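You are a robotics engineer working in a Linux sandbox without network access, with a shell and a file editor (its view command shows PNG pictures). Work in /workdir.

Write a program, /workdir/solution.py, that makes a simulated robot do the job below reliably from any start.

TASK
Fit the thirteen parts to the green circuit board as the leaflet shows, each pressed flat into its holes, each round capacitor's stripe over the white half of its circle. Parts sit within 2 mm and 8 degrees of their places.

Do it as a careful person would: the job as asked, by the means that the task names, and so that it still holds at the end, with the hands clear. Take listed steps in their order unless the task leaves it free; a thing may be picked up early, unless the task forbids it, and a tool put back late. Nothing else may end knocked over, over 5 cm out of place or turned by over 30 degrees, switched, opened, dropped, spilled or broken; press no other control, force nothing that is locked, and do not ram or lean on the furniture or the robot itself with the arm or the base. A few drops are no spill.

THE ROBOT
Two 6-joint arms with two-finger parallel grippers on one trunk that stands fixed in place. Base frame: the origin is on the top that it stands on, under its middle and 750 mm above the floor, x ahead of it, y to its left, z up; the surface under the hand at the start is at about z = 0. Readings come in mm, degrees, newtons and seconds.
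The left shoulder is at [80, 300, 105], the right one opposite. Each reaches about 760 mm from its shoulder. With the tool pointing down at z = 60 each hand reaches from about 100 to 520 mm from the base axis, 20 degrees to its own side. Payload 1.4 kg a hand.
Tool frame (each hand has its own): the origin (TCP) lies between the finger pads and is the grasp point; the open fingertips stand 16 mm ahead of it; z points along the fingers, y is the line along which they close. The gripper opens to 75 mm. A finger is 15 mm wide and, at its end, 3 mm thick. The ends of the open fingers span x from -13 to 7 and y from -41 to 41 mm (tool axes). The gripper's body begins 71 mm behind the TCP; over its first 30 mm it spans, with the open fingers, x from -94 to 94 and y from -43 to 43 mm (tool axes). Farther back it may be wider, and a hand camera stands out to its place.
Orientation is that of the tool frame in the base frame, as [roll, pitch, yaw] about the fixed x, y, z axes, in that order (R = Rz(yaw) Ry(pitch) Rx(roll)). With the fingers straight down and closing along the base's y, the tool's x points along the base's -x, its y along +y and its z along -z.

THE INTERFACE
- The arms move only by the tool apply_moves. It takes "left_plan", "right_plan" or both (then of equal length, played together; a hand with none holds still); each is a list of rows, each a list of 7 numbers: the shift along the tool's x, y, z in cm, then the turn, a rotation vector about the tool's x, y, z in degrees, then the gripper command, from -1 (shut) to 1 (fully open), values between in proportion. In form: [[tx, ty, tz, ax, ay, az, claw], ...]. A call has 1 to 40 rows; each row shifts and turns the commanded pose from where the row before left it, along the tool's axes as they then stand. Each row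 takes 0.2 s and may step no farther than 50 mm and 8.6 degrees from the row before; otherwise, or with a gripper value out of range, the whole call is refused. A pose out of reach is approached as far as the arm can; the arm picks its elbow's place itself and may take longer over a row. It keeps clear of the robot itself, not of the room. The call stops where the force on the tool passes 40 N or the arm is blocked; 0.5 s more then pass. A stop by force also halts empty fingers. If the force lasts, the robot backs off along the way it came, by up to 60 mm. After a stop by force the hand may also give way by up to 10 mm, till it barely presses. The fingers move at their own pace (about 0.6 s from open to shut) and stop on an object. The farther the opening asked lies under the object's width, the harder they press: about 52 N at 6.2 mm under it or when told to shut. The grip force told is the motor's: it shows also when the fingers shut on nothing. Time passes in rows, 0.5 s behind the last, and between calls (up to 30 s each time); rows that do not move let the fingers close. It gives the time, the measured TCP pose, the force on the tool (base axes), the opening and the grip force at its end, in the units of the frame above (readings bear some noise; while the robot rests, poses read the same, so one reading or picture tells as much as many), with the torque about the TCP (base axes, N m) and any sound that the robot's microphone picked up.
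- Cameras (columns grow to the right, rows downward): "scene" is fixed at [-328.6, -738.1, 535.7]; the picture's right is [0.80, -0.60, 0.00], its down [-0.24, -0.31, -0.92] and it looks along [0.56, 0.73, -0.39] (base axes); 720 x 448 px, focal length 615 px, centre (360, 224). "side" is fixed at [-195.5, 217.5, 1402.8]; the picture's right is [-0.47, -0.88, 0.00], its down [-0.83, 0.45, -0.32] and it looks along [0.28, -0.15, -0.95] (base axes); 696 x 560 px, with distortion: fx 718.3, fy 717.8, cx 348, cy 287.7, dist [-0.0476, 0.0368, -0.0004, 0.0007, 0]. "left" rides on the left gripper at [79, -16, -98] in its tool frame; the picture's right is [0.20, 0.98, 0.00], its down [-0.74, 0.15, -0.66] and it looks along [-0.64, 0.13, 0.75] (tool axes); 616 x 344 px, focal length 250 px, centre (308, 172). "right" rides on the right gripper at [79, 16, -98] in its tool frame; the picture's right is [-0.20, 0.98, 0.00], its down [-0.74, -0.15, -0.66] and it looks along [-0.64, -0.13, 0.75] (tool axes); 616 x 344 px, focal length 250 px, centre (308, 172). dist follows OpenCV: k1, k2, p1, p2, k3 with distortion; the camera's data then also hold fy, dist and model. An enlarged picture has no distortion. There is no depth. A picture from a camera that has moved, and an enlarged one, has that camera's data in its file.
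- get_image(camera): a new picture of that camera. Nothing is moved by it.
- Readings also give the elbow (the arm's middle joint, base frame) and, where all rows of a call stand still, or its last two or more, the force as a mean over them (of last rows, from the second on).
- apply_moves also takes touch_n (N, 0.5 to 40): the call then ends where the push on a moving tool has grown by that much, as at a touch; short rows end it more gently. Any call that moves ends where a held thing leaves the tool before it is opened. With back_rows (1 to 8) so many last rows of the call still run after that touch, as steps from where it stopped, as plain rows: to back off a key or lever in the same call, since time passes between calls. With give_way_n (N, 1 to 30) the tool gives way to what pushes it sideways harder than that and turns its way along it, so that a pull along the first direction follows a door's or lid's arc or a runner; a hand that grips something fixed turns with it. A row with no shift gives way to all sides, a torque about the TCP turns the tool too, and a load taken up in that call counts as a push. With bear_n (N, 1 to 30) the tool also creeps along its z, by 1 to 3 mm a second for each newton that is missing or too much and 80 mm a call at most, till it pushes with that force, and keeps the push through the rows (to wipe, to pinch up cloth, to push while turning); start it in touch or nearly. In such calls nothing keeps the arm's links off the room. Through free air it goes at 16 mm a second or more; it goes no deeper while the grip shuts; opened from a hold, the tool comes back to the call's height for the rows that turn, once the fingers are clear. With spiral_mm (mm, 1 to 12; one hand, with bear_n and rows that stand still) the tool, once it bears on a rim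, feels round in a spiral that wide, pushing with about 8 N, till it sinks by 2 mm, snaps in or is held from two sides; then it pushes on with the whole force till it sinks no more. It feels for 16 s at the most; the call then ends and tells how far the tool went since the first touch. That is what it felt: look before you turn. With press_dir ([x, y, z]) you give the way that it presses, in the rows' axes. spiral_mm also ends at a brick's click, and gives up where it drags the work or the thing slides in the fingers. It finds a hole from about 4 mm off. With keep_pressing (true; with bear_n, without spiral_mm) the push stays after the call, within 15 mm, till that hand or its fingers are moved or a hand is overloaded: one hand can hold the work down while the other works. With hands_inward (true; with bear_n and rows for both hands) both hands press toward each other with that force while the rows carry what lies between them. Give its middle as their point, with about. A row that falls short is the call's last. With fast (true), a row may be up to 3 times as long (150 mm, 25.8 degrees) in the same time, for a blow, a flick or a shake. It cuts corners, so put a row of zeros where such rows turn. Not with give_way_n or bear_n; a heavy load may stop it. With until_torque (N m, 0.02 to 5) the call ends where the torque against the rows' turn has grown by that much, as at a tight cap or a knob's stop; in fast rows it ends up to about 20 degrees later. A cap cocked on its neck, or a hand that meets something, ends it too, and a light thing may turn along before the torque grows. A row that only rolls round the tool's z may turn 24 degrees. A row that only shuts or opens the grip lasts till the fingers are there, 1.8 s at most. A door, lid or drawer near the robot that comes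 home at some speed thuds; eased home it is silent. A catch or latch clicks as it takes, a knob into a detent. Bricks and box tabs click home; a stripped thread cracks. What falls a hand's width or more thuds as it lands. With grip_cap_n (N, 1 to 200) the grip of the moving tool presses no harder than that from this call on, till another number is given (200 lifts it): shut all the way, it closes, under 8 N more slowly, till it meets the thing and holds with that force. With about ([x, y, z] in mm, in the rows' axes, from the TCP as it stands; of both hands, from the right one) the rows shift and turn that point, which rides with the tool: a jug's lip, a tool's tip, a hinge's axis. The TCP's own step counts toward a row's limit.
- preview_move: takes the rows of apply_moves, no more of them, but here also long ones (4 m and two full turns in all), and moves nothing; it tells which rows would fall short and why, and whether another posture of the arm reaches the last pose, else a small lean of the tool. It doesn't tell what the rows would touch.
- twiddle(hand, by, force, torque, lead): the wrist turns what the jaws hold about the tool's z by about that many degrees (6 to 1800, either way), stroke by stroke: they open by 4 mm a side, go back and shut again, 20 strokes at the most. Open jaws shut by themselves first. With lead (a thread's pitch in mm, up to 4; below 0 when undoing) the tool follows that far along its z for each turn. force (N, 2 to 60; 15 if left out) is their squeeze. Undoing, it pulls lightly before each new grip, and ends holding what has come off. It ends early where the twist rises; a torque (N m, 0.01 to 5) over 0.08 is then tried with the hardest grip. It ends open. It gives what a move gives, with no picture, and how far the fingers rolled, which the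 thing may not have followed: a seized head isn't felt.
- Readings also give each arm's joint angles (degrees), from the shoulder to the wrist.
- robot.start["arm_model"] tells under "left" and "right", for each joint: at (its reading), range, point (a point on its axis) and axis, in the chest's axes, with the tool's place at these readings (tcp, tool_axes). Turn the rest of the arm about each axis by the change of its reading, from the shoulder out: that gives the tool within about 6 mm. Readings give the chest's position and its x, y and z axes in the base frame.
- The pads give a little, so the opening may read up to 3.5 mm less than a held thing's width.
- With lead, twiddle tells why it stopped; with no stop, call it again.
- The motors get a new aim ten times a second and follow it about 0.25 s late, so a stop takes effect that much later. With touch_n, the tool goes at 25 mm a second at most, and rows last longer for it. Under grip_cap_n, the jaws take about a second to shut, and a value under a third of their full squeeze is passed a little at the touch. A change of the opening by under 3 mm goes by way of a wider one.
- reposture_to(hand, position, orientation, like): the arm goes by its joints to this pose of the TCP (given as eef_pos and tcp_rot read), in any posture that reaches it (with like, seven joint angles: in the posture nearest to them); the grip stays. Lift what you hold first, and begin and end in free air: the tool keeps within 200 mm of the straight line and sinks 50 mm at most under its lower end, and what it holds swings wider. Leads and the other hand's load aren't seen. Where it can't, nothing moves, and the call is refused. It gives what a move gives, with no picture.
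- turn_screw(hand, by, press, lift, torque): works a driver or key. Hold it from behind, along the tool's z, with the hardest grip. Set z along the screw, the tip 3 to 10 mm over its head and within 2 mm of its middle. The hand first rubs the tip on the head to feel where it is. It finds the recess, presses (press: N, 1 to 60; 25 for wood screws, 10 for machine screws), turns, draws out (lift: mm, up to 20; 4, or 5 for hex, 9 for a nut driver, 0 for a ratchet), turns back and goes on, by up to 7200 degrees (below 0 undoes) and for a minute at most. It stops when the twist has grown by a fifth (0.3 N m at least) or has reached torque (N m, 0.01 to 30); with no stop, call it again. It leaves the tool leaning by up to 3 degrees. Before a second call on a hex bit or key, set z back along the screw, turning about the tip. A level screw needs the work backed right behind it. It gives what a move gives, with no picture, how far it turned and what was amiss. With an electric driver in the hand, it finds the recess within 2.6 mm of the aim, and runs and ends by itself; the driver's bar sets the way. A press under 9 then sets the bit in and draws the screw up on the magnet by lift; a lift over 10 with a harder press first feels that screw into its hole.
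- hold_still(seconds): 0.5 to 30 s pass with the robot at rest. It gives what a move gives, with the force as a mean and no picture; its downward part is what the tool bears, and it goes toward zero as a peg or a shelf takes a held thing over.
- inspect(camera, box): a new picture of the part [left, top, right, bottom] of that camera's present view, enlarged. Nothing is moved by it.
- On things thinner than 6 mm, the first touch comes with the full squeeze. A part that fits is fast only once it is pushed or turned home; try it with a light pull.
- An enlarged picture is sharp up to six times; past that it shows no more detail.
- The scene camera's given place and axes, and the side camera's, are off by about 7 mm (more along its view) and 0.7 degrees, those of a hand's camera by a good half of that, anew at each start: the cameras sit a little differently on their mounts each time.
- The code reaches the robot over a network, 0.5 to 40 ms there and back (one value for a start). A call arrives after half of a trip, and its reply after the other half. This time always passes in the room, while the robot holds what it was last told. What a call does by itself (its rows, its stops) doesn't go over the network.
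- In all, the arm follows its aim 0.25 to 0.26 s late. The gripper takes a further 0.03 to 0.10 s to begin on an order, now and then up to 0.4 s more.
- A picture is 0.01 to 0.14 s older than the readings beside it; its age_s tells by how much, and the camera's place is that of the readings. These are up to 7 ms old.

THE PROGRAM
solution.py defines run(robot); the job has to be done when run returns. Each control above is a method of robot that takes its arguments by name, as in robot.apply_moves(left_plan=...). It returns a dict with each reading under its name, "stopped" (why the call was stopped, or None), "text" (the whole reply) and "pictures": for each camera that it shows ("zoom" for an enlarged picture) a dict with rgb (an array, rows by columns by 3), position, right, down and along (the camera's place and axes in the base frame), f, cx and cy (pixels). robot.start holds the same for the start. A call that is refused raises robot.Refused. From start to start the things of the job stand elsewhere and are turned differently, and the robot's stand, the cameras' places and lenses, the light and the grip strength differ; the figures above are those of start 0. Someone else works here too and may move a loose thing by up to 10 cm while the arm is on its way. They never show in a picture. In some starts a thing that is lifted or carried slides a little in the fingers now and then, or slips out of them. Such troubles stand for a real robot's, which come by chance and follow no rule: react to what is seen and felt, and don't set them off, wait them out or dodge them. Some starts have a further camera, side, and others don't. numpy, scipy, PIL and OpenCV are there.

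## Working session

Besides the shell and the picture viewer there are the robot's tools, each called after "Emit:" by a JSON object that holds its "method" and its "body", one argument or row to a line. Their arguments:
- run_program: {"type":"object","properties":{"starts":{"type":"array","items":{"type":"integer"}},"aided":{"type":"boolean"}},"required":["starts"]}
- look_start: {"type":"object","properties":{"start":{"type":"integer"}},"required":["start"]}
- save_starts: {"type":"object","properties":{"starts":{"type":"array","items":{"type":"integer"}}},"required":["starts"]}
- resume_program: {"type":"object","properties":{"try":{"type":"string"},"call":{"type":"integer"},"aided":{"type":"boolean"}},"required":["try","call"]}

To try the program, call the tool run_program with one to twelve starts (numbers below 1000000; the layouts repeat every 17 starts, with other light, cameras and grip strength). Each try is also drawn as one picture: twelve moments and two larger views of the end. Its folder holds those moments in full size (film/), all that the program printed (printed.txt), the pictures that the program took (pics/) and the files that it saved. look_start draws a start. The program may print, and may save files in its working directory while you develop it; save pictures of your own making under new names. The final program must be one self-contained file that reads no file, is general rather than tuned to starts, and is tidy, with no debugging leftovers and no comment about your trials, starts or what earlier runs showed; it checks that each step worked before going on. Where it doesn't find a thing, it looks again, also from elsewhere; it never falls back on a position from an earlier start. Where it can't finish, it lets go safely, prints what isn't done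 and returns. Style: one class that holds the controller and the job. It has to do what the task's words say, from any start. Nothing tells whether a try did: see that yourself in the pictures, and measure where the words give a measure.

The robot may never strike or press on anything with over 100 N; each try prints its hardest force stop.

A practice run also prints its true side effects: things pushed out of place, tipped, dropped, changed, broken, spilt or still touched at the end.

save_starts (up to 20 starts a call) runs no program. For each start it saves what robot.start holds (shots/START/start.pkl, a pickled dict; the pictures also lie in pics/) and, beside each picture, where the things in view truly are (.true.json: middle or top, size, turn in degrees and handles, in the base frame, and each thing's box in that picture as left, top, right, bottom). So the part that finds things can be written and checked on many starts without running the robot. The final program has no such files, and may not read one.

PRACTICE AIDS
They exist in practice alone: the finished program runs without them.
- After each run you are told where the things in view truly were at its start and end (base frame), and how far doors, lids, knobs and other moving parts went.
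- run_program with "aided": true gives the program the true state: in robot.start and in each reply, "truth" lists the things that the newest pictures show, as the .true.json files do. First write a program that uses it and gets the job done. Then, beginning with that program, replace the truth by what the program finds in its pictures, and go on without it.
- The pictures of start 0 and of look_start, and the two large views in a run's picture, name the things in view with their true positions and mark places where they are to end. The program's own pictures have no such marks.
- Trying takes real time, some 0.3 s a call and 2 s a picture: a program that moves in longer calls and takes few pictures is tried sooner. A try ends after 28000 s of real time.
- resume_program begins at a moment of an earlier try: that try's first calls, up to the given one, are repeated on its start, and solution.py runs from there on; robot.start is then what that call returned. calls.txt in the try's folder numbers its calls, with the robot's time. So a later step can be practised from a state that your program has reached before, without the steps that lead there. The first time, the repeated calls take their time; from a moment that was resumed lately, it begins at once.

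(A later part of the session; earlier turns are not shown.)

```bash
cd /workdir && cat src/d_fit.py src/e_search.py src/f_board.py
```

```text
# ---------------------------------------------------------------- fitting a model to pictures

def project(view, points):
    """Pixels and depths of points."""
    local = (points - view.camera[:3, 3]) @ view.camera[:3, :3]
    depth = np.maximum(local[..., 2], 1e-3)
    return local[..., :2] / depth[..., None] * view.f + view.centre, depth


def sample(image, pixels):
    pixels = pixels.astype(np.float32)
    return cv2.remap(image, pixels[..., 0], pixels[..., 1], cv2.INTER_LINEAR, borderMode=cv2.BORDER_REPLICATE)


def in_picture(view, pixels, border=2):
    return ((pixels >= border) & (pixels <= np.array(view.rgb.shape[1::-1]) - 1 - border)).all(-1)


def tones(view):
    """The picture as brightness and two colour differences, evened out for its exposure."""
    if view.tones is None:
        root = np.sqrt(view.rgb.astype(np.float32) + 8)
        mix = np.array([[0.3, 0.5, 0.2], [1.0, -1.0, 0.0], [0.5, 0.5, -1.0]], np.float32)
        view.tones = cv2.GaussianBlur(cv2.transform(root / np.median(root[::8, ::8]), mix), (0, 0), 0.9)
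    return view.tones


def seen_edges(model, eye):
    """Points, directions and weights of the edges that show from an eye, in the model's frame."""
    e = model.edges
    ray = eye - e[:, :3]
    one, two = (ray * e[:, 6:9]).sum(1) > 0, (ray * e[:, 9:12]).sum(1) > 0
    weight = np.where(one != two, e[:, 12], e[:, 13] * one)
    k = np.flatnonzero(weight)
    k = k[~hidden(model.body, e[k, :3], eye, -0.05)]
    return e[k, :3], e[k, 3:6], weight[k] * np.linalg.norm(np.cross(e[k, 3:6], unit(ray[k])), axis=1)


def seen_spots(model, eye):
    """Points, seen areas and paints of the face spots that show from an eye."""
    s = model.spots
    facing = (unit(eye - s[:, :3]) * s[:, 3:6]).sum(1)
    k = np.flatnonzero(facing > 0.15)
    k = k[~hidden(model.body, s[k, :3], eye, -0.05)]
    return s[k, :3], s[k, 6] * facing[k], s[k, 7].astype(int)


def unscreened(view, points):
    clear = np.ones(len(points), bool)
    for frame, pack in view.screens:
        back = inv(frame)
        clear &= ~hidden(pack, carry(back, points), carry(back, [view.camera[:3, 3]])[0], 0.6)
    return clear


def trace_edges(model, T, view, slide, reach, thin=1):
    """Look across each of the model's edges, up to reach mm to each side, for steps or white lines in the picture."""
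    points, along, weight = (a[::thin] for a in seen_edges(model, carry(inv(T), [view.camera[:3, 3]])[0]))
    points, along = carry(T, points) + view.camera[:3, :2] @ slide, along @ T[:3, :3].T
    pixels, depth = project(view, points)
    keep = in_picture(view, pixels, 4) & unscreened(view, points)
    if keep.sum() < 6:
        return None
    points, along, weight, pixels, depth = (a[keep] for a in (points, along, weight * thin, pixels, depth))
    across = unit(np.cross(along, points - view.camera[:3, 3]))
    scale = (view.f / depth)[:, None]
    normal = unit(across @ view.camera[:3, :2])
    gain = np.linalg.norm(across @ view.camera[:3, :2], axis=1)
    step = max(reach / 16, 0.7 / scale.mean())
    offsets = step * np.arange(-np.ceil(reach / step) - 2, np.ceil(reach / step) + 3)
    line = pixels[:, None] + (normal * scale)[:, None] * offsets[:, None]
    side = (normal[:, ::-1] * [1, -1] * scale * 0.35)[:, None]
    rows = [sample(tones(view), line + k * side) for k in (-1, 0, 1)]
    mean = (rows[0] + rows[1] + rows[2]) / 3
    if model.line_width:
        lag = max(1, round(max(model.line_width, 2 / scale.mean()) / step))
        light = np.pad(mean[..., 0] + mean[..., 1], ((0, 0), (lag - 1, lag - 1)), "edge")
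        one, two = light[:, lag:-lag] - light[:, :-2 * lag], light[:, lag:-lag] - light[:, 2 * lag:]
        slope = np.maximum(np.minimum(one + two, 5 * np.minimum(one, two)), 0) / 6
    else:
        rise = ((mean[:, 2:] - mean[:, :-2]) ** 2).sum(-1)
        stray = ((rows[2] - rows[0])[:, 1:-1] ** 2).sum(-1) * (step / 0.35) ** 2
        slope = np.sqrt(np.maximum(rise - stray, 0)) / min(1.0, 2 * step * scale.mean() / 3)
    before, peak, after = slope[:, :-2], slope[:, 1:-1], slope[:, 2:]
    strength = np.where((peak > before) & (peak >= after), peak ** 2 / (peak ** 2 + EDGE_STEP ** 2), 0)
    best = np.argsort(-strength, axis=1)[:, :6]
    before, peak, after, strength = (np.take_along_axis(a, best, 1) for a in (before, peak, after, strength))
    offset = offsets[2:-2][best] + step * np.clip((before - after) / (2 * (before + after - 2 * peak) - 1e-9), -0.5, 0.5)
    return Record(points=points, across=across / gain[:, None], weight=weight, offset=offset, strength=strength, pixels=pixels)


EDGE_STEP = 0.035
FINE = ((0.9, 0.3, 0.15), (0.7, 0.15, 0.11))
WIDE = ((3.2, 1.6, 0.9), (2.2, 0.9, 0.5), (1.4, 0.5, 0.3))


def refine(model, T, views, stages, prior=None, slides=None):
    """Pull a model's pose onto the edges in the views.

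    Each stage is (reach, first spread, last spread) in mm. The prior is a pose with an information matrix for
    shifts of the model's middle and turns about it. Each view may slide sideways by its own doubt.
    """
    slides = np.zeros((len(views), 2)) if slides is None else slides.copy()
    size = 6 + slides.size
    hold = np.repeat([1 / v.doubt ** 2 for v in views], 2)
    for reach, first, last in stages:
        centre = carry(T, [model.middle])[0]
        rows, traces = [], []
        for k, view in enumerate(views):
            trace = trace_edges(model, T, view, slides[k], reach, 2 if reach > 1.5 else 1)
            if trace:
                J = np.zeros((len(trace.points), size))
                J[:, :3], J[:, 3:6] = trace.across, np.radians(np.cross(trace.points - centre, trace.across))
                J[:, 6 + 2 * k:8 + 2 * k] = trace.across @ view.camera[:3, :2]
                rows.append(J)
                traces.append(trace)
        if not traces:
            return None
        J = np.concatenate(rows)
        weight, offset, strength = (np.concatenate([getattr(t, n) for t in traces]) for n in ("weight", "offset", "strength"))
        base, pull = np.diag(np.r_[[1e-3] * 3, [3e-4] * 3, hold]), np.r_[np.zeros(6), -hold * slides.ravel()]
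        if prior:
            wanted = np.r_[carry(prior[0], [model.middle])[0] - centre, rotvec(prior[0] @ inv(T))]
            base[:6, :6] += prior[1]
            pull[:6] = prior[1] @ wanted
        x = np.zeros(size)
        for spread in np.geomspace(first, last, 4):
            match = strength * np.exp(-0.5 * ((offset - (J @ x)[:, None]) / spread) ** 2)
            match *= (weight / (match.sum(1) + 0.3) / (4 * spread ** 2))[:, None]
            information = base + (J.T * match.sum(1)) @ J
            x = np.linalg.solve(information, pull + J.T @ (match * offset).sum(1))
        T = shift(centre + x[:3]) @ turn(x[3:6]) @ shift(-centre) @ T
        slides += x[6:].reshape(-1, 2)
    support = (strength * np.exp(-0.5 * ((offset - (J @ x)[:, None]) / max(last, 0.16)) ** 2)).max(1)
    return Record(pose=T, slides=slides, support=support @ weight / weight.sum(), length=weight.sum(),
                  evidence=(support - 0.36) @ weight, spread=np.linalg.inv(information)[:6, :6])


# ---------------------------------------------------------------- searching for a model's pose

def ramp(x, low, high):
    return np.clip((x - low) / (high - low), 0, 1)


def paint_odds(rgb, white, level):
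    """For each paint, how much each pixel's colour speaks for it, from -1 to 1.

    white is the bench's tint in this camera, level its brightness in this picture.
    """
    hue, tint, value = cv2.split(cv2.cvtColor((rgb.astype(np.float32) + 3) / white.astype(np.float32), cv2.COLOR_RGB2HSV))
    bright = value / level

    def coloured(middle, half, least, full):
        return ramp(np.abs(wrap(hue - middle)), half + 10, half) * ramp(tint, least, full)

    grey = ramp(tint, 0.42, 0.25)
    glare = ramp(rgb.min(-1), 200, 235)
    odds = {"dark": grey * (1.7 * ramp(bright, 0.9, 0.4) + 0.3) - 1,
            "metal": grey * (1 + 0.3 * ramp(bright, 1.1, 1.4)) - 1,
            "light": grey * (0.4 + 0.6 * ramp(bright, 0.4, 0.8) + 0.6 * ramp(bright, 1.0, 1.4)) - 1,
            "yellow": np.maximum(2 * coloured(52, 14, 0.1, 0.3), 1.2 * glare) - 1,
            "blue": 2 * coloured(208, 12, 0.2, 0.4) - 1,
            "green": 2 * coloured(132, 25, 0.12, 0.3) - 1,
            "cream": np.maximum(2 * coloured(50, 16, 0.1, 0.22), glare) - 1,
            "copper": 2 * coloured(20, 12, 0.2, 0.4) - 1,
            "red": 2 * coloured(358, 10, 0.3, 0.5) - 1}
    return np.stack([odds[name] for name in PAINTS], -1).astype(np.float32)


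def close_up(view, centre, half, grain=0.25):
    """A square cut from a view, aimed at a point and so many mm to the pixel there."""
    eye = view.camera[:3, 3]
    along = unit(centre - eye)
    right = unit(np.cross(view.camera[:3, 1], along))
    size = 2 * int(half / grain)
    cut = Record(camera=pose(np.stack([right, np.cross(along, right), along], 1), eye),
                 f=np.linalg.norm(centre - eye) / grain, centre=np.full(2, size / 2 - 0.5))
    lens = [np.array([[v.f, 0, v.centre[0]], [0, v.f, v.centre[1]], [0, 0, 1]]) for v in (view, cut)]
    warp = lens[0] @ view.camera[:3, :3].T @ cut.camera[:3, :3] @ np.linalg.inv(lens[1])
    flags = cv2.INTER_LINEAR | cv2.WARP_INVERSE_MAP
    cut.rgb, cut.tones = (cv2.warpPerspective(a, warp, (size, size), flags=flags, borderMode=cv2.BORDER_REPLICATE)
                          for a in (view.rgb, tones(view)))
    steps = np.linspace(-half, half, 48)
    grid = centre + (steps[:, None, None] * cut.camera[:3, 1] + steps[:, None] * right).reshape(-1, 3)
    valid = (in_picture(view, project(view, grid)[0]) & unscreened(view, grid)).reshape(48, 48).astype(np.uint8)
    cut.valid = cv2.resize(cv2.erode(valid, np.ones((3, 3))), (size, size), interpolation=cv2.INTER_NEAREST).astype(np.float32)
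    return cut


def cue_maps(view, centre, half):
    """Coarse maps of edge directions and of paints around a point."""
    cut = close_up(view, centre, half)
    gx, gy = (cv2.Sobel(cut.tones, cv2.CV_32F, *d, scale=0.25) for d in ((1, 0), (0, 1)))
    field = np.dstack([(gx * gx - gy * gy).sum(-1), 2 * (gx * gy).sum(-1)])
    field *= (cut.valid / (np.linalg.norm(field, axis=-1) + 2 * EDGE_STEP ** 2))[..., None]
    size = (len(field) // 2,) * 2
    field, rgb, valid = (cv2.resize(a, size, interpolation=cv2.INTER_AREA) for a in (field, cut.rgb, cut.valid))
    value = (rgb / view.white).max(-1)
    grey = (valid > 0.5) & ((rgb / view.white).min(-1) > 0.8 * value)
    level = np.percentile(value[grey], 65) if grey.sum() > 50 else np.median(value)
    paints = paint_odds(rgb, view.white, level) * valid[..., None]
    lines = []
    for blur in (3.2, 1.6):
        spread = cv2.GaussianBlur(field, (0, 0), blur) * (1.7 * blur)
        spread /= np.maximum(np.linalg.norm(spread, axis=-1, keepdims=True), 1)
        lines.append(np.dstack([spread, valid]))
    return Record(camera=cut.camera, f=cut.f / 2, centre=np.full(2, size[0] / 2 - 0.5), size=size[0], lines=lines,
                  paints=paints, soft_paints=cv2.blur(paints, (5, 5)))


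def spiral_directions(count):
    k = np.arange(count) + 0.5
    z, a = 1 - 2 * k / count, k * np.pi * (3 - 5 ** 0.5)
    return np.c_[np.sqrt(1 - z * z) * np.cos(a), np.sqrt(1 - z * z) * np.sin(a), z]


OUTLOOKS = spiral_directions(140).astype(np.float32)
PAINT_WORTH = 0.12


def sketches(model):
    """For each way to look at a model, a few points that stand for its edges and faces."""
    if model.sketches is None:
        def spread(weight, count):
            return np.searchsorted(np.cumsum(weight), (np.arange(count) + 0.5) * weight.sum() / count)

        rows = []
        for outlook in OUTLOOKS:
            points, along, weight = seen_edges(model, model.middle + 170 * outlook)
            spots, area, paint = seen_spots(model, model.middle + 170 * outlook)
            e, s = spread(weight, 48), spread(area, 32)
            rows.append((np.r_[points[e] - model.middle, spots[s] - model.middle, along[e]].T, weight.sum(), area.sum(), paint[s]))
        columns = [np.array(c) for c in zip(*rows)]
        model.sketches = Record(points=columns[0].astype(np.float32), length=columns[1], area=columns[2], paint=columns[3])
    return model.sketches


def rough_scores(model, turns, middles, maps, level):
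    """How well many poses of a model, given by their turns and middles, fit the coarse maps."""
    sketch = sketches(model)
    total = np.zeros(len(turns))
    for m in maps:
        R = (m.camera[:3, :3].T @ turns).astype(np.float32)
        t = ((middles - m.camera[:3, 3]) @ m.camera[:3, :3]).astype(np.float32)
        outlook = np.argmin(np.einsum("ni,nij->nj", t, R) @ OUTLOOKS.T, axis=1)
        local = R @ sketch.points[outlook]
        points = local[:, :, :80] + t[:, :, None]
        pixels = np.clip(points[:, :2] * (np.float32(m.f) / points[:, 2:]) + np.float32(m.size / 2), 0, m.size - 1).astype(np.int32)
        index = pixels[:, 1] * m.size + pixels[:, 0]
        dx, dy = local[:, 0, 80:], local[:, 1, 80:]
        line = m.lines[level].reshape(-1, 3).take(index[:, :48], axis=0)
        fit = (line[..., 0] * (dy * dy - dx * dx) - 2 * line[..., 1] * dx * dy) / (dx * dx + dy * dy + 1e-3) - 0.25 * line[..., 2]
        paint = m.soft_paints.ravel().take(index[:, 48:] * len(PAINTS) + sketch.paint[outlook])
        total += fit.mean(1) * sketch.length[outlook] + PAINT_WORTH * paint.mean(1) * sketch.area[outlook]
    return total


def climb(model, turns, middles, maps, rng, keep=6, swing=12.0):
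    """Improve the best of many trial poses by random steps; gives the best few that differ, and their scores."""
    scores = rough_scores(model, turns, middles, maps, 0)
    for count, level, size in ((40, 0, 1.0), (30, 0, 0.7), (20, 1, 0.45), (12, 1, 0.3), (keep, 1, 0.0)):
        order, chosen = np.argsort(-scores)[:400], []
        while len(order) and len(chosen) < count:
            k = order[0]
            chosen.append(k)
            near = angle_between(turns[order], turns[k]) < 1.2 * swing
            order = order[~(near & (np.linalg.norm(middles[order] - middles[k], axis=1) < 4))]
        turns, middles, scores = turns[chosen], middles[chosen], scores[chosen]
        if size:
            steps = rng.normal(size=(len(chosen), 28, 6)) * size * rng.uniform(0.2, 1, (len(chosen), 28, 1))
            steps[:, 0] = 0
            turns = (rot(steps[..., 3:] * swing) @ turns[:, None]).reshape(-1, 3, 3)
            middles = (steps[..., :3] * 3 + middles[:, None]).reshape(-1, 3)
            scores = rough_scores(model, turns, middles, maps, level)
    return pose(turns, middles - turns @ model.middle), scores


def best_slides(model, T, views, maps):
    """For each view, the sideways shift at which the model fits its coarse map best."""
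    slides = []
    for view, m in zip(views, maps):
        steps = np.linspace(-3, 3, 15) * view.doubt
        grid = np.stack(np.meshgrid(steps, steps), -1).reshape(-1, 2)
        middles = carry(T, [model.middle]) + grid @ view.camera[:3, :2].T
        scores = rough_scores(model, np.tile(T[:3, :3], (len(grid), 1, 1)), middles, [m], 1)
        slides.append(grid[np.argmax(scores - 1.5 * ((grid / view.doubt) ** 2).sum(1))])
    return np.array(slides)


def paint_score(model, fit, maps):
    """The colours' evidence for a fitted pose, and the area that it rests on."""
    total = seen = 0.0
    for m, slide in zip(maps, fit.slides):
        spots, area, paint = seen_spots(model, carry(inv(fit.pose), [m.camera[:3, 3]])[0])
        pixels = project(m, carry(fit.pose, spots) + m.camera[:3, :2] @ slide)[0]
        x, y = np.clip(np.round(pixels), 0, m.size - 1).astype(int).T
        total += m.paints[y, x, paint] @ (area * np.where(paint == PAINTS.index("red"), 4, 1))
        seen += m.lines[0][y, x, 2] @ area
    return total, max(seen, 1.0)


def polish(model, T, views, maps, stages, prior=None, slides=None):
    fit = refine(model, T, views, stages, prior, best_slides(model, T, views, maps) if slides is None else slides)
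    if fit:
        total, seen = paint_score(model, fit, maps)
        fit.colour, fit.score = total / seen, fit.evidence + PAINT_WORTH * total
    return fit


def best_fit(fits):
    return max(filter(None, fits), key=lambda fit: fit.score, default=None)


def settle_twins(kind, fit, views, maps):
    """Try the poses in which a part's body looks alike, and keep the best; its lead tells how clear that is."""
    model = kind.model
    poses = fit.pose @ kind.twins
    if kind.round:
        scores = rough_scores(model, poses[:, :3, :3], carry(poses, [model.middle])[:, 0], maps, 1).reshape(2, -1)
        peaks = (scores >= np.roll(scores, 1, 1)) & (scores >= np.roll(scores, -1, 1))
        poses = poses.reshape(2, -1, 4, 4)[np.arange(2)[:, None], np.argsort(np.where(peaks, -scores, 1e9))[:, :3]].reshape(-1, 4, 4)
    fits = [fit] + [polish(model, T, views, maps, WIDE[2:] + FINE[:1], slides=fit.slides) for T in poses]
    best = best_fit(fits)
    rival = best_fit(f for f in fits if f and angle_between(f.pose, best.pose @ kind.symmetries).min() > 25)
    lead = best.score - (rival.score if rival else 0)
    best = polish(model, best.pose, views, maps, FINE, slides=best.slides)
    if best:
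        best.lead = lead
    return best


def rough_poses(kind, maps, centre, floor, rng, doubt=4.0, count=2400):
    """Likely poses of a part that lies about a point, most of them at rest on a floor of that height."""
    rests = kind.rests[rng.integers(len(kind.rests), size=count)]
    middles = centre + doubt * rng.normal(size=(count, 3))
    middles[:, 2] = floor + carry(rests, [kind.model.middle])[:, 0, 2]
    turns = axis_rot(2, rng.uniform(0, 360, count)) @ rests[:, :3, :3]
    askew = count // 3
    turns[:askew] = rot(22 * rng.normal(size=(askew, 3))) @ turns[:askew]
    middles[:askew, 2] += rng.uniform(0, 10, askew)
    return climb(kind.model, turns, middles, maps, rng)


def find_pose(kind, views, maps, poses):
    fit = best_fit(polish(kind.model, T, views, maps, WIDE[1:] + FINE[:1]) for T in poses)
    return fit and settle_twins(kind, fit, views, maps)


# ---------------------------------------------------------------- the board

# The leaflet's steps in their order: a kind of part and its place, in the frame of the board's top face.
STEPS = (("terminal", 100, 26), ("inlet", -98, -24), ("varistor", -64, 22), ("film capacitor", -94, 22),
         ("coil", 90, -6), ("choke", -62, -24), ("small capacitor", 61, -6), ("small capacitor", 61, -34),
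         ("small capacitor", 90, -34), ("transformer", 23, 0), ("large capacitor", -22, -24),
         ("silver heat sink", -24, 27), ("black heat sink", 62, 31))
BOARD_HALF, BOARD_HEIGHT = (108.0, 48.0), 22.0
CIRCLES = {"coil": 7.2, "small capacitor": 7.0, "large capacitor": 13.1}


def rectangle(half_x, half_y):
    return np.array([(-half_x, -half_y), (half_x, -half_y), (half_x, half_y), (-half_x, half_y)], float)


def arc(radius, start=0.0, end=360.0):
    a = np.radians(np.linspace(start, end, round(radius ** 0.6 * (end - start) / 40) + 1))
    return radius * np.c_[np.cos(a), np.sin(a)]


def board_lines():
    """The white lines on the board, as pairs of end points."""
    strokes = []
    for name, u, v in STEPS:
        size, places = KINDS[name][:2]
        if name == "coil":
            own = [arc(CIRCLES[name])]
        elif name in CIRCLES:
            own, places = [arc(CIRCLES[name], -84, 84)], places[1:]
        else:
            own = [rectangle(size[0] / 2 + 0.5, size[1] / 2 + (1.5 if "sink" in name else 0.5))[[0, 1, 2, 3, 0]]]
        strokes += [stroke + (u, v) for stroke in own + [arc(1.4) + place for place in places]]
    ends = np.concatenate([np.stack([stroke[:-1], stroke[1:]], 1) for stroke in strokes])
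    return np.pad(ends, ((0, 0), (0, 0), (0, 1)))


def board_model():
    lines = board_lines()
    return Record(edges=np.concatenate([mark(*ends, UP) for ends in lines]), middle=np.zeros(3), lines=lines, line_width=0.8,
                  body=bundle([faces_of(corners(*BOARD_HALF, (-1.6, -0.1)))]))


def flatten(view, frame, half, grain, image=None):
    """A view's picture as it lies on the plane z = 0 of a frame: columns along x, rows along y."""
    back = inv(view.camera) @ frame
    lens = np.array([[view.f, 0, view.centre[0]], [0, view.f, view.centre[1]], [0, 0, 1]])
    grid = np.array([[grain, 0, grain / 2 - half[0]], [0, grain, grain / 2 - half[1]], [0, 0, 1]])
    plane = back[:3, [0, 1, 3]] @ grid
    size = round(2 * half[0] / grain), round(2 * half[1] / grain)
    flat = cv2.warpPerspective(view.rgb if image is None else image, lens @ plane, size, flags=cv2.INTER_LINEAR | cv2.WARP_INVERSE_MAP)
    flat[plane[2, 0] * np.arange(size[0]) + plane[2, 1] * np.arange(size[1])[:, None] + plane[2, 2] < 20] = 0
    return flat


def green_of(rgb):
    red, green, blue = np.moveaxis(rgb.astype(np.float32) + 4, -1, 0)
    return (green > 1.25 * red) & (green > 1.05 * blue)


def board_candidates(view):
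    """Rough poses of the large green patches in a view."""
    frame, half, grain = shift(300, 100, BOARD_HEIGHT), (300, 700), 3.0
    green = cv2.morphologyEx(green_of(flatten(view, frame, half, grain)).astype(np.uint8), cv2.MORPH_CLOSE, np.ones((5, 5)))
    poses = []
    for outline in cv2.findContours(green, cv2.RETR_EXTERNAL, cv2.CHAIN_APPROX_SIMPLE)[0]:
        if 5000 < cv2.contourArea(outline) * grain ** 2 < 45000:
            centre, sides, angle = cv2.minAreaRect(outline)
            place = frame @ shift(*((np.array(centre) + 0.5) * grain - half), 0)
            poses += [place @ turn(0, 0, angle + 90 * (sides[1] > sides[0]) + flip) for flip in (0, 180)]
    return poses


def match_print(model, view, guess, reach):
    """The pose near a guess at which the board's print best covers the white lines on green in a view."""
    grain, half = 1.5, np.array([114, 54])
    drawing = np.zeros(8 * half[::-1], np.uint8)
    cv2.polylines(drawing, np.round((model.lines[..., :2] + half) * 4).astype(np.int32), False, 255, 2)
    drawing = cv2.resize(drawing, None, fx=1 / 6, fy=1 / 6, interpolation=cv2.INTER_AREA)

    def lines(image):
        return cv2.GaussianBlur(np.minimum(cv2.morphologyEx(image, cv2.MORPH_TOPHAT, np.ones((5, 5))), 50).astype(np.float32), (0, 0), 1.1)

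    pattern = lines(drawing)
    pattern -= cv2.GaussianBlur(pattern, (0, 0), 4)
    smooth = cv2.GaussianBlur(view.rgb, (0, 0), max(0.3, 0.4 * grain * view.f / distance(view.camera, guess)))
    toward = unit(view.camera[:3, 3] - guess[:3, 3]) * distance(view.camera, guess)
    best = (-np.inf, guess)
    for scale in (-0.05, 0.0, 0.05):
        for angle in np.arange(-3, 4) * 2.5:
            frame = shift(scale * toward) @ guess @ turn(0, 0, angle)
            flat = flatten(view, frame, half + reach, grain, smooth)
            near_green = cv2.blur(green_of(flat).astype(np.float32), (7, 7)) > 0.2
            _, score, _, at = cv2.minMaxLoc(cv2.matchTemplate(lines(flat[..., 0]) * near_green, pattern, cv2.TM_CCORR))
            best = max(best, (score, frame @ shift(*(np.array(at) * grain - reach), 0)), key=lambda pair: pair[0])
    return best[1]


FAR = ((7.0, 3.5, 2.0), (4.5, 2.2, 1.2))


def locate_board(model, view, guess, reach):
    """The board's pose as a view shows it, from a guess that may be off by reach mm."""
    rough = match_print(model, view, guess, reach)
    loose = np.diag(1 / np.array([15.0, 15, 15, 4, 4, 4]) ** 2)
    blur = max(0.15, 0.35 * distance(view.camera, guess) / view.f)
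    return refine(model, rough, [view], FAR + WIDE + ((1.5, 2 * blur, blur),) * 2, (rough, loose))
```

```bash
cd /workdir && cat src/g_space.py src/h_errors.py src/i_grasps.py src/m_control.py src/n_calibrate.py
```

```text
# ---------------------------------------------------------------- room for the arms

def block(frame, x, y, z, is_round=False):
    """An obstacle: a box, or a cylinder along z, over spans in a frame."""
    points = corners(x, y, z)
    return Record(pose=frame @ shift(points.mean(0)), half=np.ptp(points, axis=0) / 2, round=is_round)


def gaps(balls, blocks, horizon=40.0):
    """The least distance of each set of balls (..., n, 4) from the blocks, up to a horizon."""
    flat = balls.reshape(-1, 4).astype(np.float32)
    least = np.full(len(flat), horizon, np.float32)
    for b in blocks:
        centre, reach = b.pose[:3, 3].astype(np.float32), (np.abs(b.pose[:3, :3]) @ b.half + horizon).astype(np.float32)
        k = np.flatnonzero(np.abs(flat[:, 2] - centre[2]) - flat[:, 3] < reach[2])
        for axis in (1, 0):
            k = k[np.abs(flat[k, axis] - centre[axis]) - flat[k, 3] < reach[axis]]
        local = np.abs((flat[k, :3] - centre) @ b.pose[:3, :3].astype(np.float32))
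        if b.round:
            local[:, 0], local[:, 1] = np.hypot(local[:, 0], local[:, 1]), -1e3
        out = local - b.half
        outside = np.linalg.norm(np.maximum(out, 0), axis=1) + np.minimum(out.max(1), 0)
        least[k] = np.minimum(least[k], outside - flat[k, 3])
    return least.reshape(balls.shape[:-1]).min(-1)


def place_balls(T, balls):
    centres = carry(T, balls[:, :3])
    return np.concatenate([centres, np.broadcast_to(balls[:, 3:], centres.shape[:-1] + (1,))], -1)


def ball_gaps(one, two):
    """The least distance between two sets of balls."""
    a, b = one[..., :3].astype(np.float32), two[..., :3].astype(np.float32)
    squares = (a * a).sum(-1)[..., :, None] + (b * b).sum(-1)[..., None, :] - 2 * a @ np.swapaxes(b, -1, -2)
    return (np.sqrt(np.maximum(squares, 0)) - one[..., :, None, 3] - two[..., None, :, 3]).min((-1, -2))


@lru_cache(maxsize=None)
def finger_skin(width):
    """Points all over the fingers, densest at their tips, as balls without size."""
    rows = []
    for z in (16, 13, 10, 6.5, 3, -1, -6, -12, -18, -24, -31, -38, -45, -52):
        low, high, inner, outer = (np.interp(-z, -FINGER[:, 0], FINGER[:, k]) for k in range(1, 5))
        for x in np.linspace(low, high, int((high - low) / (4 + 0.2 * (16 - z))) + 2):
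            rows += [(x, side * (width / 2 + y), z, 0.0) for side in (-1, 1) for y in (inner, outer)]
    return np.array(rows)


def finger_balls(width):
    """A few balls that cover the fingers."""
    cover = ((0, 1, 11, 8), (-7, 2, 0, 14), (-6, 5, -18, 15), (-26, 5, -20, 14), (-8, 10, -44, 19), (-38, 10, -44, 21), (-74, 12, -58, 21))
    return np.array([(x, side * (width / 2 + y), z, r) for side in (-1, 1) for x, y, z, r in cover])


@lru_cache(maxsize=None)
def hand_balls(hand):
    """Balls that cover the gripper's body, its camera and the wrist, in the tool frame."""
    camera = camera_mount(hand)[:3, 3] + (6, 0, -5)
    balls = [(x, y, -80, 20) for x in (-76, -44, -11) for y in (-26, 0, 26)]
    balls += [(-44, 0, z, r) for z, r in ((-105, 36), (-135, 36), (-166, 44))] + [(*camera, 22)]
    return np.array(balls + [(*(camera + t * ((-44, 0, -135) - camera)), 15) for t in (0.22, 0.42, 0.62)], float)


def arm_balls(hand, foot, q, tool_balls):
    """Balls that cover an arm and its hand at joint angles."""
    T, points, _ = chain(hand, q)
    T, points = foot @ T, carry(foot, points)
    shoulder, elbow, pitch, wrist = (points[..., k, :] for k in (1, 2, 3, 4))
    links = [(shoulder + t * (elbow - shoulder), 48) for t in (0.35, 0.6, 0.8, 1.0)]
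    links += [(elbow + t * (pitch - elbow), r) for t, r in ((0.2, 62), (0.42, 56), (0.62, 48), (0.82, 42), (1.0, 44))]
    links += [((pitch + wrist) / 2, 42)]
    balls = np.stack([np.concatenate([centre, np.full(centre.shape[:-1] + (1,), r)], -1) for centre, r in links], -2)
    return np.concatenate([balls, place_balls(T, tool_balls)], -2)


def stand_blocks():
    """The bench and the robot's own feet."""
    blocks = [block(np.eye(4), 2000, 2000, (-200, 0)), block(np.eye(4), 56, 56, (0, 70), True), block(np.eye(4), 40, 40, (70, 700), True)]
    for hand in HANDS:
        foot = shift(BASE_X, SIDE[hand] * BASE_Y, 0)
        blocks += [block(foot, 38, 102, (0, 8)), block(foot, 42, 42, (0, 60), True), block(foot, 62, 62, (60, 150), True)]
    return blocks


def joint_path(hand, corners_q, pace=1.0):
    """Joint angles along straight joint moves, in steps that fit a row."""
    path = []
    for a, b in zip(corners_q, corners_q[1:]):
        T = forward(hand, np.linspace(a, b, 13))
        strides = np.maximum(distance(T[:-1], T[1:]) / 42, angle_between(T[:-1], T[1:]) / 7.5)
        path.append(np.linspace(a, b, int(12 * strides.max() / pace) + 2)[1:])
    return np.concatenate(path)


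# ---------------------------------------------------------------- how the arms differ from their readings

# An arm's errors, as usual values and spreads. For each joint: its offset, its bend under the arm's weight, its bend
# under the motor's pull, its play toward that pull and its play toward the weight. Then the camera's mount and the arm's foot.
USUAL_ERRORS = np.r_[np.zeros(6), 0, 0.05, 0.05, 0.33, 0.39, 0.25, 0.16, 0.08, 0.04, 0.09, 0.13, 0.14,
                     0.08, np.zeros(5), 0, 0.22, 0.05, 0.13, 0.12, 0.07, np.zeros(6), 0, 0, -1.0, 0, -0.9, 0]
ERROR_SPREAD = np.r_[0.3, 0.4, 0.5, 2.0, 1.2, 2.4, 0.01, 0.02, 0.07, 0.1, 0.2, 0.35, 0.08, 0.04, 0.02, 0.04, 0.08, 0.07,
                     0.04, 0.04, 0.03, 0.02, 0.05, 0.04, 0.01, 0.12, 0.06, 0.05, 0.05, 0.12,
                     3.0, 3.0, 4.0, 0.3, 0.3, 0.2, 9.0, 1.5, 1.5, 0.1, 0.45, 0.01]


def error_causes(hand, q, trail):
    """What each of a joint's five errors grows with; trail is the reading less the command."""
    torque = gravity_torque(hand, q)
    trail = np.clip(trail + np.zeros_like(torque), -4, 4)
    return np.stack([np.ones_like(torque), torque, trail, np.clip(trail / 0.15, -1, 1), np.tanh(torque / 0.1)], -2)


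def arm_model(hand, errors):
    """An arm as its errors make it."""
    base = shift(BASE_X, SIDE[hand] * BASE_Y, 0)
    return Record(errors=errors, joints=errors[:30].reshape(5, 6), mount=camera_mount(hand) @ twist(errors[30:36]),
                  foot=base @ twist(errors[36:]) @ inv(base))


def friction_lag(hand, q):
    """How far each moving joint usually trails its command."""
    return np.array([0.3, 0.2, 0.2, 0.9, 0.9, 0.9]) + np.array([0, 0.15, 0.18, 0, 0, 0]) * np.abs(gravity_torque(hand, q))


def sighting(view, fit):
    """What one view of the board tells about the camera's pose."""
    back = np.kron(np.eye(2), view.camera[:3, :3].T)
    spread = 2 * back @ fit.spread @ back.T + np.diag([0.35] * 3 + [0.1] * 3) ** 2
    return Record(hand=view.hand, q=view.q, causes=error_causes(view.hand, view.q, view.trail), seen=inv(view.camera) @ fit.pose,
                  weights=np.linalg.inv(np.linalg.cholesky(spread)))


def fit_errors(sightings, board, errors):
    """The level board's pose and both arms' errors that best explain the sightings."""
    count = len(USUAL_ERRORS)
    spread = np.r_[100, 100, 0.5, 20, ERROR_SPREAD, ERROR_SPREAD]
    usual = np.r_[board[:2, 3], BOARD_HEIGHT, np.degrees(np.arctan2(board[1, 0], board[0, 0])), USUAL_ERRORS, USUAL_ERRORS]
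    x = np.r_[usual[:4], errors["left"], errors["right"]]

    def misfit(hand, own, values):
        arm = arm_model(hand, values[4:])
        camera = arm.foot @ forward(hand, own.q + (own.causes * arm.joints).sum(1)) @ arm.mount
        seen = inv(camera) @ shift(values[:3]) @ turn(0, 0, values[3])
        return np.einsum("nij,nj->ni", own.weights, np.c_[seen[:, :3, 3] - own.seen[:, :3, 3], rotvec(seen @ inv(own.seen))]).ravel()

    for tolerance in (30.0, 8.0, 3.0, 3.0):
        information, pull = np.diag(spread ** -2.0), (usual - x) / spread ** 2
        for k, hand in enumerate(HANDS):
            seen_by = [s for s in sightings if s.hand == hand]
            if seen_by:
                own = Record(**{name: np.array([getattr(s, name) for s in seen_by]) for name in ("q", "causes", "seen", "weights")})
                columns = np.r_[0:4, 4 + k * count:4 + (k + 1) * count]
                left = misfit(hand, own, x[columns])
                J = np.array([misfit(hand, own, x[columns] + step) - left for step in 0.01 * np.eye(len(columns))]) / 0.01
                trust = 1 / (1 + (left / tolerance) ** 2)
                information[np.ix_(columns, columns)] += (J * trust) @ J.T
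                pull[columns] -= J @ (trust * left)
        x += np.linalg.solve(information, pull)
    return shift(x[:3]) @ turn(0, 0, x[3]), dict(zip(HANDS, x[4:].reshape(2, -1)))


# ---------------------------------------------------------------- grasps, as tool poses in a part's frame

TIP = FINGER[0, 0]
TIP_MIDDLE = FINGER[0, 1:3].mean()


def grasp_width(kind, G):
    return np.full(G.shape[:-2], kind.size[0]) if kind.round else np.abs(G[..., :3, 1]) @ kind.size


def grasps(kind, azimuths, tilts, sideways, depths):
    """Grasps that close along level directions of an upright part, tilted from its top about that direction."""
    azimuth, tilt, side, depth = (a.ravel() for a in np.meshgrid(azimuths, tilts, sideways, depths, indexing="ij"))
    R = axis_rot(2, azimuth - 90) @ TOOL_DOWN @ axis_rot(1, tilt)
    body = (kind.body - kind.centre) @ R
    level = np.abs(np.sin(np.radians(2 * tilt)))
    near = body[..., 2].min(1) * (1 - 0.2 * level)
    local = np.c_[side - TIP_MIDDLE, np.zeros(len(R)), near + depth - TIP]
    return pose(R, kind.centre + np.einsum("nij,nj->ni", R, local))


def pad_cover(kind, G):
    """The area (mm2) by which a finger's pad lies on the part, and how far that area's middle is off the part's axis."""
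    steps = (np.arange(12) + 0.5) / 12
    across = np.cross(G[:, :3, 1], UP)
    breadth = np.full(len(G), 5.0) if kind.round else np.abs(across) @ kind.size
    a, z = (m.ravel() for m in np.meshgrid(steps - 0.5, steps * kind.size[2]))
    spots = (across * breadth[:, None])[:, None] * a[:, None] + UP * z[:, None]
    x, _, z = np.moveaxis((spots - G[:, None, :3, 3]) @ G[:, :3, :3], -1, 0)
    inside = np.minimum.reduce([TIP - z, z + 8, FINGER[0, 2] - x, (x - np.interp(-z, -FINGER[:, 0], FINGER[:, 1])) * 0.7])
    under = ramp(inside, -0.5, 2.0)
    return under.mean(1) * breadth * kind.size[2] * (2 if kind.round else 1), under @ a * breadth / np.maximum(under.sum(1), 1e-6)


def squared(kind, grip):
    """A part's pose in the tool frame once the pads have centred it and laid themselves flat on it."""
    R = grip[:3, :3]
    normal = unit(R[:, :2] @ R[1, :2]) if kind.round else R[:, np.argmax(np.abs(R[1]))]
    centre = carry(grip, [kind.centre])[0]
    R = rot(np.degrees(np.arcsin(np.cross(normal * np.sign(normal[1]), (0, 1, 0))))) @ R
    return pose(R, centre * (1, 0, 1) - R @ kind.centre)


def part_block(kind, T):
    half = kind.size / 2
    return block(T, half[0], half[1], (0, kind.size[2]), kind.round)


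def skin_gaps(T, widths, blocks):
    """How far the fingers, at each pose and opening, stay from the blocks."""
    least = np.empty(len(T))
    for width in np.unique(np.round(widths)):
        k = np.round(widths) == width
        least[k] = gaps(place_balls(T[k], finger_skin(width)), blocks, 12.0)
    return least


def hand_gaps(one, one_width, two, two_width, D):
    """The gap between two grippers' fingers and that between their bodies, with the second at poses D in the first's frame."""
    least = []
    for width, other, T in ((one_width, two_width, D), (two_width, one_width, inv(D))):
        pack, skin = finger_screen(round(width)), finger_skin(round(other))
        points = carry(T, skin[skin[:, 2] > -25, :3]).astype(np.float32)
        heights = points @ pack.planes[:, :3].T + pack.planes[:, 3]
        least.append(np.maximum.reduceat(heights, pack.first, axis=-1).min((1, 2)))
    rear = [finger_balls(width)[finger_balls(width)[:, 2] < -30] for width in (one_width, two_width)]
    bodies = ball_gaps(np.r_[hand_balls(one), rear[0]], place_balls(D, np.r_[hand_balls(two), rear[1]]))
    return np.minimum(*least), bodies


def shortfall(value, least, good):
    """A cost that is 0 from a good value on, 1 at the least value and endless below it."""
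    return np.where(value < least, np.inf, ramp(value, good, least) ** 2)


def doubts(frame, shifts, turns):
    """The information matrix of spreads along and about a frame's axes."""
    R = np.kron(np.eye(2), frame[:3, :3])
    return R @ np.diag(1 / np.r_[shifts, turns] ** 2.0) @ R.T


# ---------------------------------------------------------------- the controller and the job

REST = np.array([-35.0, -32.0, 112.0, 72.0, 90.0, 0.0])


class Trouble(Exception):
    """A step did not go as meant."""


class BoardFitter:
    """The controller of both arms, and the job."""

    def __init__(self, robot):
        self.robot = robot
        self.reply = robot.start
        self.rng = np.random.default_rng(0)
        self.aim = {hand: self.reading(hand) for hand in HANDS}
        self.width = {hand: OPEN for hand in HANDS}
        self.arm = {hand: arm_model(hand, USUAL_ERRORS) for hand in HANDS}
        self.drag = {hand: np.ones(6) for hand in HANDS}
        self.white = {hand: np.ones(3) for hand in HANDS}
        self.held = {hand: None for hand in HANDS}
        self.kinds = {name: build_kind(name) for name in KINDS}
        self.print_model = board_model()
        self.board = None
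        self.sightings = []
        self.parts = []
        self.fixed = stand_blocks()
        self.unexplored = [block(np.eye(4), (130, 900), 2000, (0, 45)), block(np.eye(4), (385, 900), 2000, (0, 75)),
                           block(shift(380, 0, 0) @ turn(0, 18, 0), (0, 300), 2000, (0, 290))]

    # ------------------------------------------------------------ readings

    def reading(self, hand):
        R = Rotation.from_euler("xyz", self.reply[hand + "_tcp_rot"], degrees=True).as_matrix()
        return pose(R, self.reply[hand + "_eef_pos"])

    def opening(self, hand):
        return float(self.reply[hand + "_gripper_width"])

    def joints(self, hand):
        return inverse(hand, self.reading(hand))[0]

    def aimed_joints(self, hand):
        return inverse(hand, self.aim[hand])[0]

    def joint_errors(self, hand, q, trail=0.0):
        return (error_causes(hand, q, trail) * self.arm[hand].joints).sum(-2)

    def true_joints(self, hand):
        q = self.joints(hand)
        return q + self.joint_errors(hand, q, q - self.aimed_joints(hand))

    def motor_joints(self, hand, q, trail=0.0):
        """The readings at which the joints truly stand at q."""
        return q - self.joint_errors(hand, q - self.arm[hand].joints[0], trail)

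    def tool_at(self, hand, q):
        return self.arm[hand].foot @ forward(hand, q)

    def tool(self, hand):
        """The tool's true pose."""
        return self.tool_at(hand, self.true_joints(hand))

    def solve(self, hand, T):
        """True joint angles for tool poses, and the room that their readings have within the joints' ranges."""
        q, room = inverse(hand, inv(self.arm[hand].foot) @ T)
        motor = q - self.arm[hand].joints[0]
        return q, np.minimum(room + 3, np.minimum(motor - JOINT_LOW, JOINT_HIGH - motor).min(-1))

    # ------------------------------------------------------------ pictures

    def look(self, hand, target=None, span=None):
        """A view from a hand's camera; with a target, enlarged to show so many mm around it from top to bottom."""
        if target is None:
            picture = self.robot.get_image(camera=hand)["pictures"][hand]
        else:
            whole = self.lens(hand, self.tool(hand))
            pixel, depth = project(whole, np.asarray(target, float))
            size = np.array(whole.rgb.shape[1::-1])
            half = size / 2 * np.clip(span * whole.f / depth / size[1], 1 / 6, 1)
            middle = np.clip(pixel + 0.5, half, size - half)
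            picture = self.robot.inspect(camera=hand, box=np.r_[middle - half, middle + half].round(2).tolist())["pictures"]["zoom"]
        axes = rot(rotvec(np.stack([picture[name] for name in ("right", "down", "along")], 1)))
        q = inverse(hand, pose(axes @ camera_mount(hand)[:3, :3].T, self.reply[hand + "_eef_pos"]))[0]
        view = Record(rgb=picture["rgb"], f=picture["f"], centre=np.array([picture["cx"], picture["cy"]]) - 0.5, tones=None,
                      hand=hand, q=q, trail=q - self.aimed_joints(hand), white=self.white[hand], doubt=1e-3)
        view.tool = self.tool_at(hand, q + self.joint_errors(hand, q, view.trail))
        view.camera = view.tool @ self.arm[hand].mount
        view.screens = [(view.tool, finger_screen(round(self.opening(hand))))]
        if distance(self.tool(OTHER[hand]), view.camera) < 350:
            view.screens.append((self.tool(OTHER[hand]), finger_screen(round(self.opening(OTHER[hand])))))
        return view

    def lens(self, hand, T):
        """The frame of a hand camera's whole picture at a tool pose."""
        picture = self.robot.start["pictures"][hand]
        return Record(rgb=picture["rgb"], f=picture["f"], centre=np.array([picture["cx"], picture["cy"]]) - 0.5,
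                      camera=T @ self.arm[hand].mount)

    def shown(self, hand, T, points, border=12):
        """Which points a hand's camera shows, clear of its own fingers, from each of many tool poses."""
        view = self.lens(hand, np.eye(4))
        local = carry(inv(T), points)
        pixels, depth = project(view, local)
        shown = in_picture(view, pixels, border) & (depth > 50)
        shown[shown] = ~hidden(finger_screen(round(self.width[hand])), local[shown], view.camera[:3, 3], 3.0)
        return shown

    def viewpoints(self, hand, points, near, far, steep, count=3000, margin=18.0):
        """Free postures from which a hand's camera shows most of some points, and the camera's places there."""
        target = np.mean(points, axis=0)
        rise = self.rng.uniform(np.sin(np.radians(steep[0])), np.sin(np.radians(steep[1])), count)
        around = axis_rot(2, self.rng.uniform(0, 360, count))
        out = around[:, :, 0] * np.sqrt(1 - rise ** 2)[:, None] + UP * rise[:, None]
        facing = np.stack([around[:, :, 1], np.cross(-out, around[:, :, 1]), -out], -1) @ axis_rot(2, self.rng.uniform(0, 360, count))
        askance = rot(self.rng.uniform(-1, 1, (count, 3)) * (20, 25, 0))
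        eyes = target + out * self.rng.uniform(near, far, (count, 1))
        T = pose(facing @ askance, eyes) @ inv(self.arm[hand].mount)
        q, room = self.solve(hand, T)
        k = np.flatnonzero(room > 6)
        k = k[self.shown(hand, T[k], points).mean(1) > 0.8]
        k = k[self.clearance(hand, q[k]) > margin]
        return q[k], eyes[k]

    # ------------------------------------------------------------ room

    def tool_balls(self, hand):
        balls = [finger_balls(self.width[hand]), hand_balls(hand)]
        part = self.held[hand]
        if part:
            balls.append(place_balls(part.grip, part.kind.balls))
        return np.concatenate(balls)

    def body(self, hand, q=None):
        return arm_balls(hand, self.arm[hand].foot, self.true_joints(hand) if q is None else q, self.tool_balls(hand))

    def blocks(self, without=None):
        return self.fixed + self.unexplored + [p.block for p in self.parts if p.block and p is not without]

    def clearance(self, hand, q):
        """How far an arm at true joint angles stays from the room, from itself and from the other arm."""
        balls = self.body(hand, q)
        itself = ball_gaps(balls[..., :3, :], balls[..., 10:, :]) + 10
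        return np.minimum(np.minimum(gaps(balls[..., 3:, :], self.blocks()), itself), ball_gaps(balls, self.body(OTHER[hand])))

    def route(self, hand, start, goal, margin=14.0):
        """Corners of a free path between true joint angles, or None."""
        first, last = np.minimum(self.clearance(hand, np.array([start, goal])) - 1.5, margin)

        def free(way):
            path = np.r_[[start], joint_path(hand, [start, *way], 0.4)]
            T = forward(hand, path)
            near = [distance(T, T[k]) + 2 * angle_between(T, T[k]) for k in (0, -1)]
            return (self.clearance(hand, path) >= np.minimum(np.minimum(first + 0.12 * near[0], last + 0.12 * near[1]), margin)).all()

        if free([goal]):
            return [goal]
        ends = forward(hand, np.array([start, goal]))
        for spread in (0.3, 0.6, 1.0, 1.6):
            lifts = self.rng.normal(size=(50, 1, 3)) * 40 + self.rng.normal(size=(50, 2, 3)) * 20 + (-20, 0, 70)
            pairs, room = inverse(hand, pose(None, spread * lifts) @ ends @ shift(0, 0, -30 * spread))
            pairs = pairs[room.min(1) > -60].clip(JOINT_LOW + 6, JOINT_HIGH - 6)
            middles = (start + goal) / 2 + spread * (self.rng.normal(size=(50, 1, 6)) * (12, 15, 15, 25, 20, 25) + (0, -12, 0, -10, 0, 0))
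            middles = middles.clip(JOINT_LOW + 6, JOINT_HIGH - 6)
            ways = [*pairs, *middles, *(np.array([a, m[0], b]) for (a, b), m in zip(pairs, middles))]
            for way in sorted(ways, key=lambda way: np.abs(np.diff([start, *way, goal], axis=0)).max(1).sum()):
                if self.clearance(hand, way).min() > min(first, last) and free([*way, goal]):
                    return [*way, goal]
        return None

    # ------------------------------------------------------------ moves

    def play(self, hand, aims, **options):
        """Send commanded poses as rows, with the hand's wanted opening; tells why the call stopped, if it did."""
        claw = float(np.clip(2 * self.width[hand] / OPEN - 1, -1, 1))
        for first in range(0, len(aims), 40):
            poses = np.concatenate([[self.aim[hand]], aims[first:first + 40]])
            steps = untwist(inv(poses[:-1]) @ poses[1:]) / [10, 10, 10, 1, 1, 1]
            self.reply = self.robot.apply_moves(**{hand + "_plan": [row + [claw] for row in steps.tolist()]}, **options)
            self.aim[hand] = poses[-1]
            if self.reply["stopped"]:
                break
        return self.reply["stopped"]

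    def wait(self, hand, rows=1, **options):
        return self.play(hand, np.array([self.aim[hand]] * rows), **options)

    def set_fingers(self, hand, width, **options):
        self.width[hand] = min(width, OPEN)
        self.wait(hand, 2, **options)

    def lag(self, hand, q):
        return self.drag[hand] * friction_lag(hand, q)

    def travel(self, hand, goal):
        """Go through free air to true joint angles."""
        start = self.true_joints(hand)
        way = self.route(hand, start, goal)
        if way is None:
            raise Trouble(f"no free way for the {hand} arm")
        way = np.array([start, *way])
        leads = np.clip(np.diff(way, axis=0), -1, 1) * self.lag(hand, way[1:])
        path = joint_path(hand, [self.aimed_joints(hand), *(self.motor_joints(hand, way[1:], -leads) + leads)])
        before = path[-2] if len(path) > 1 else self.aimed_joints(hand)
        path = np.r_[path[:-1], before + (path[-1] - before) * np.array([[0.7], [0.93], [1.0]])]
        if self.play(hand, forward(hand, path)):
            raise Trouble(f"the {hand} arm was stopped on its way")

    def rest(self, hand):
        if np.abs(self.true_joints(hand) - REST).max() > 6:
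            self.travel(hand, REST)

    def glide(self, hand, T, stride=5.0, bias=0.0, **options):
        """Move the tool straight to a true pose, each joint's command leading by its friction; gives the joints' misses."""
        start, now = self.tool(hand), self.joints(hand)
        count = int(max(distance(start, T), 2 * angle_between(start, T)) / stride) + 2
        q, room = self.solve(hand, blend(start, T, np.sin(np.pi / 2 * np.linspace(0, 1, count + 1)[1:] ** 1.2)))
        if room.min() < -1:
            raise Trouble(f"the {hand} arm can't reach that far")
        way = q[-1] - self.true_joints(hand)
        lead = np.clip(way / 0.3, -1, 1) * self.lag(hand, q[-1])
        motor = self.motor_joints(hand, q, -lead)
        path = joint_path(hand, [self.aimed_joints(hand), *(motor + lead + bias)])
        if self.play(hand, forward(hand, np.r_[path, path[-1:]]), **options):
            raise Trouble(f"the {hand} arm was stopped")
        return motor[-1] - self.joints(hand)

    def hover_for(self, hand, T, back, sway=1.0):
        """A pose, back from T by a vector and a little askew, from which every joint has some way to go to T."""
        askew = twist(self.rng.uniform(-1, 1, (200, 6)) * (1.0, 1.0, 1.0, 3.0, 3.0, 3.0) * sway)
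        hovers = shift(back) @ T @ askew
        q, room = self.solve(hand, hovers)
        way = np.abs(q - self.solve(hand, T)[0]) / (0.7, 1.5, 1.5, 1.5, 1.5, 1.5)
        return hovers[np.argmax(np.minimum(way, 1.2).min(1) + 0.1 * np.minimum(way, 1).sum(1) + np.minimum(room - 3, 0))]

    # ------------------------------------------------------------ finding the board, and the arms' errors by it

    def withdraw(self):
        """Bring both hands back from where they start."""
        for hand in HANDS:
            back = inverse(hand, pose(TOOL_DOWN, [250, self.reading(hand)[1, 3], 140]))[0]
            self.play(hand, forward(hand, joint_path(hand, [self.aimed_joints(hand), back])))
            self.rest(hand)

    def sight_board(self, hand, guess, reach):
        """Look at the board and keep what that tells; False if it doesn't show."""
        view = self.look(hand, guess[:3, 3], 150 + reach)
        fit = locate_board(self.print_model, view, guess, reach)
        if fit and fit.support > 0.45 and fit.length > 250:
            self.sightings.append(sighting(view, fit))
            self.board = fit.pose if self.board is None else self.board
            return True
        return False

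    def learn_errors(self):
        self.board, errors = fit_errors(self.sightings, self.board, {hand: self.arm[hand].errors for hand in HANDS})
        self.arm = {hand: arm_model(hand, errors[hand]) for hand in HANDS}

    def find_board(self):
        for y in (150, 400, -150, 0, 280, -350, 550):
            hand = "left" if y > 0 else "right"
            q, eyes = self.viewpoints(hand, corners(60, 150, 0.0) + (270, y, 0), 260, 360, (55, 90), 6000)
            if len(q):
                self.rest(OTHER[hand])
                self.travel(hand, q[np.argmax(eyes[:, 2])])
                if any(self.sight_board(hand, guess, 45) for guess in board_candidates(self.look(hand))):
                    return self.learn_errors()
        raise Trouble("the board was not found")

    def calibrate(self, hand, count=20):
        """Look at the board from many different postures."""
        self.rest(OTHER[hand])
        points = carry(self.board, [(u, v, 0) for _, u, v in STEPS])
        q = self.viewpoints(hand, points, 150, 520, (28, 90), 16000, 24.0)[0]
        spaced, apart, todo = q / (15, 20, 25, 30, 30, 45), np.full(len(q), 1e9), []
        for _ in range(min(count, len(q))):
            k = np.argmax(apart)
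            apart = np.minimum(apart, np.linalg.norm(spaced - spaced[k], axis=1))
            todo.append(q[k])
        while todo:
            goal = todo.pop(np.argmin([np.abs(g - self.true_joints(hand)).max() for g in todo]))
            seen = sum(s.hand == hand for s in self.sightings)
            try:
                self.travel(hand, goal)
            except Trouble:
                continue
            if self.sight_board(hand, self.board, 50 if seen < 3 else 18) and (seen < 4 or seen % 4 == 0):
                self.learn_errors()
        self.learn_errors()
        if sum(s.hand == hand for s in self.sightings) < 5:
            raise Trouble(f"the {hand} camera saw too little of the board")
```

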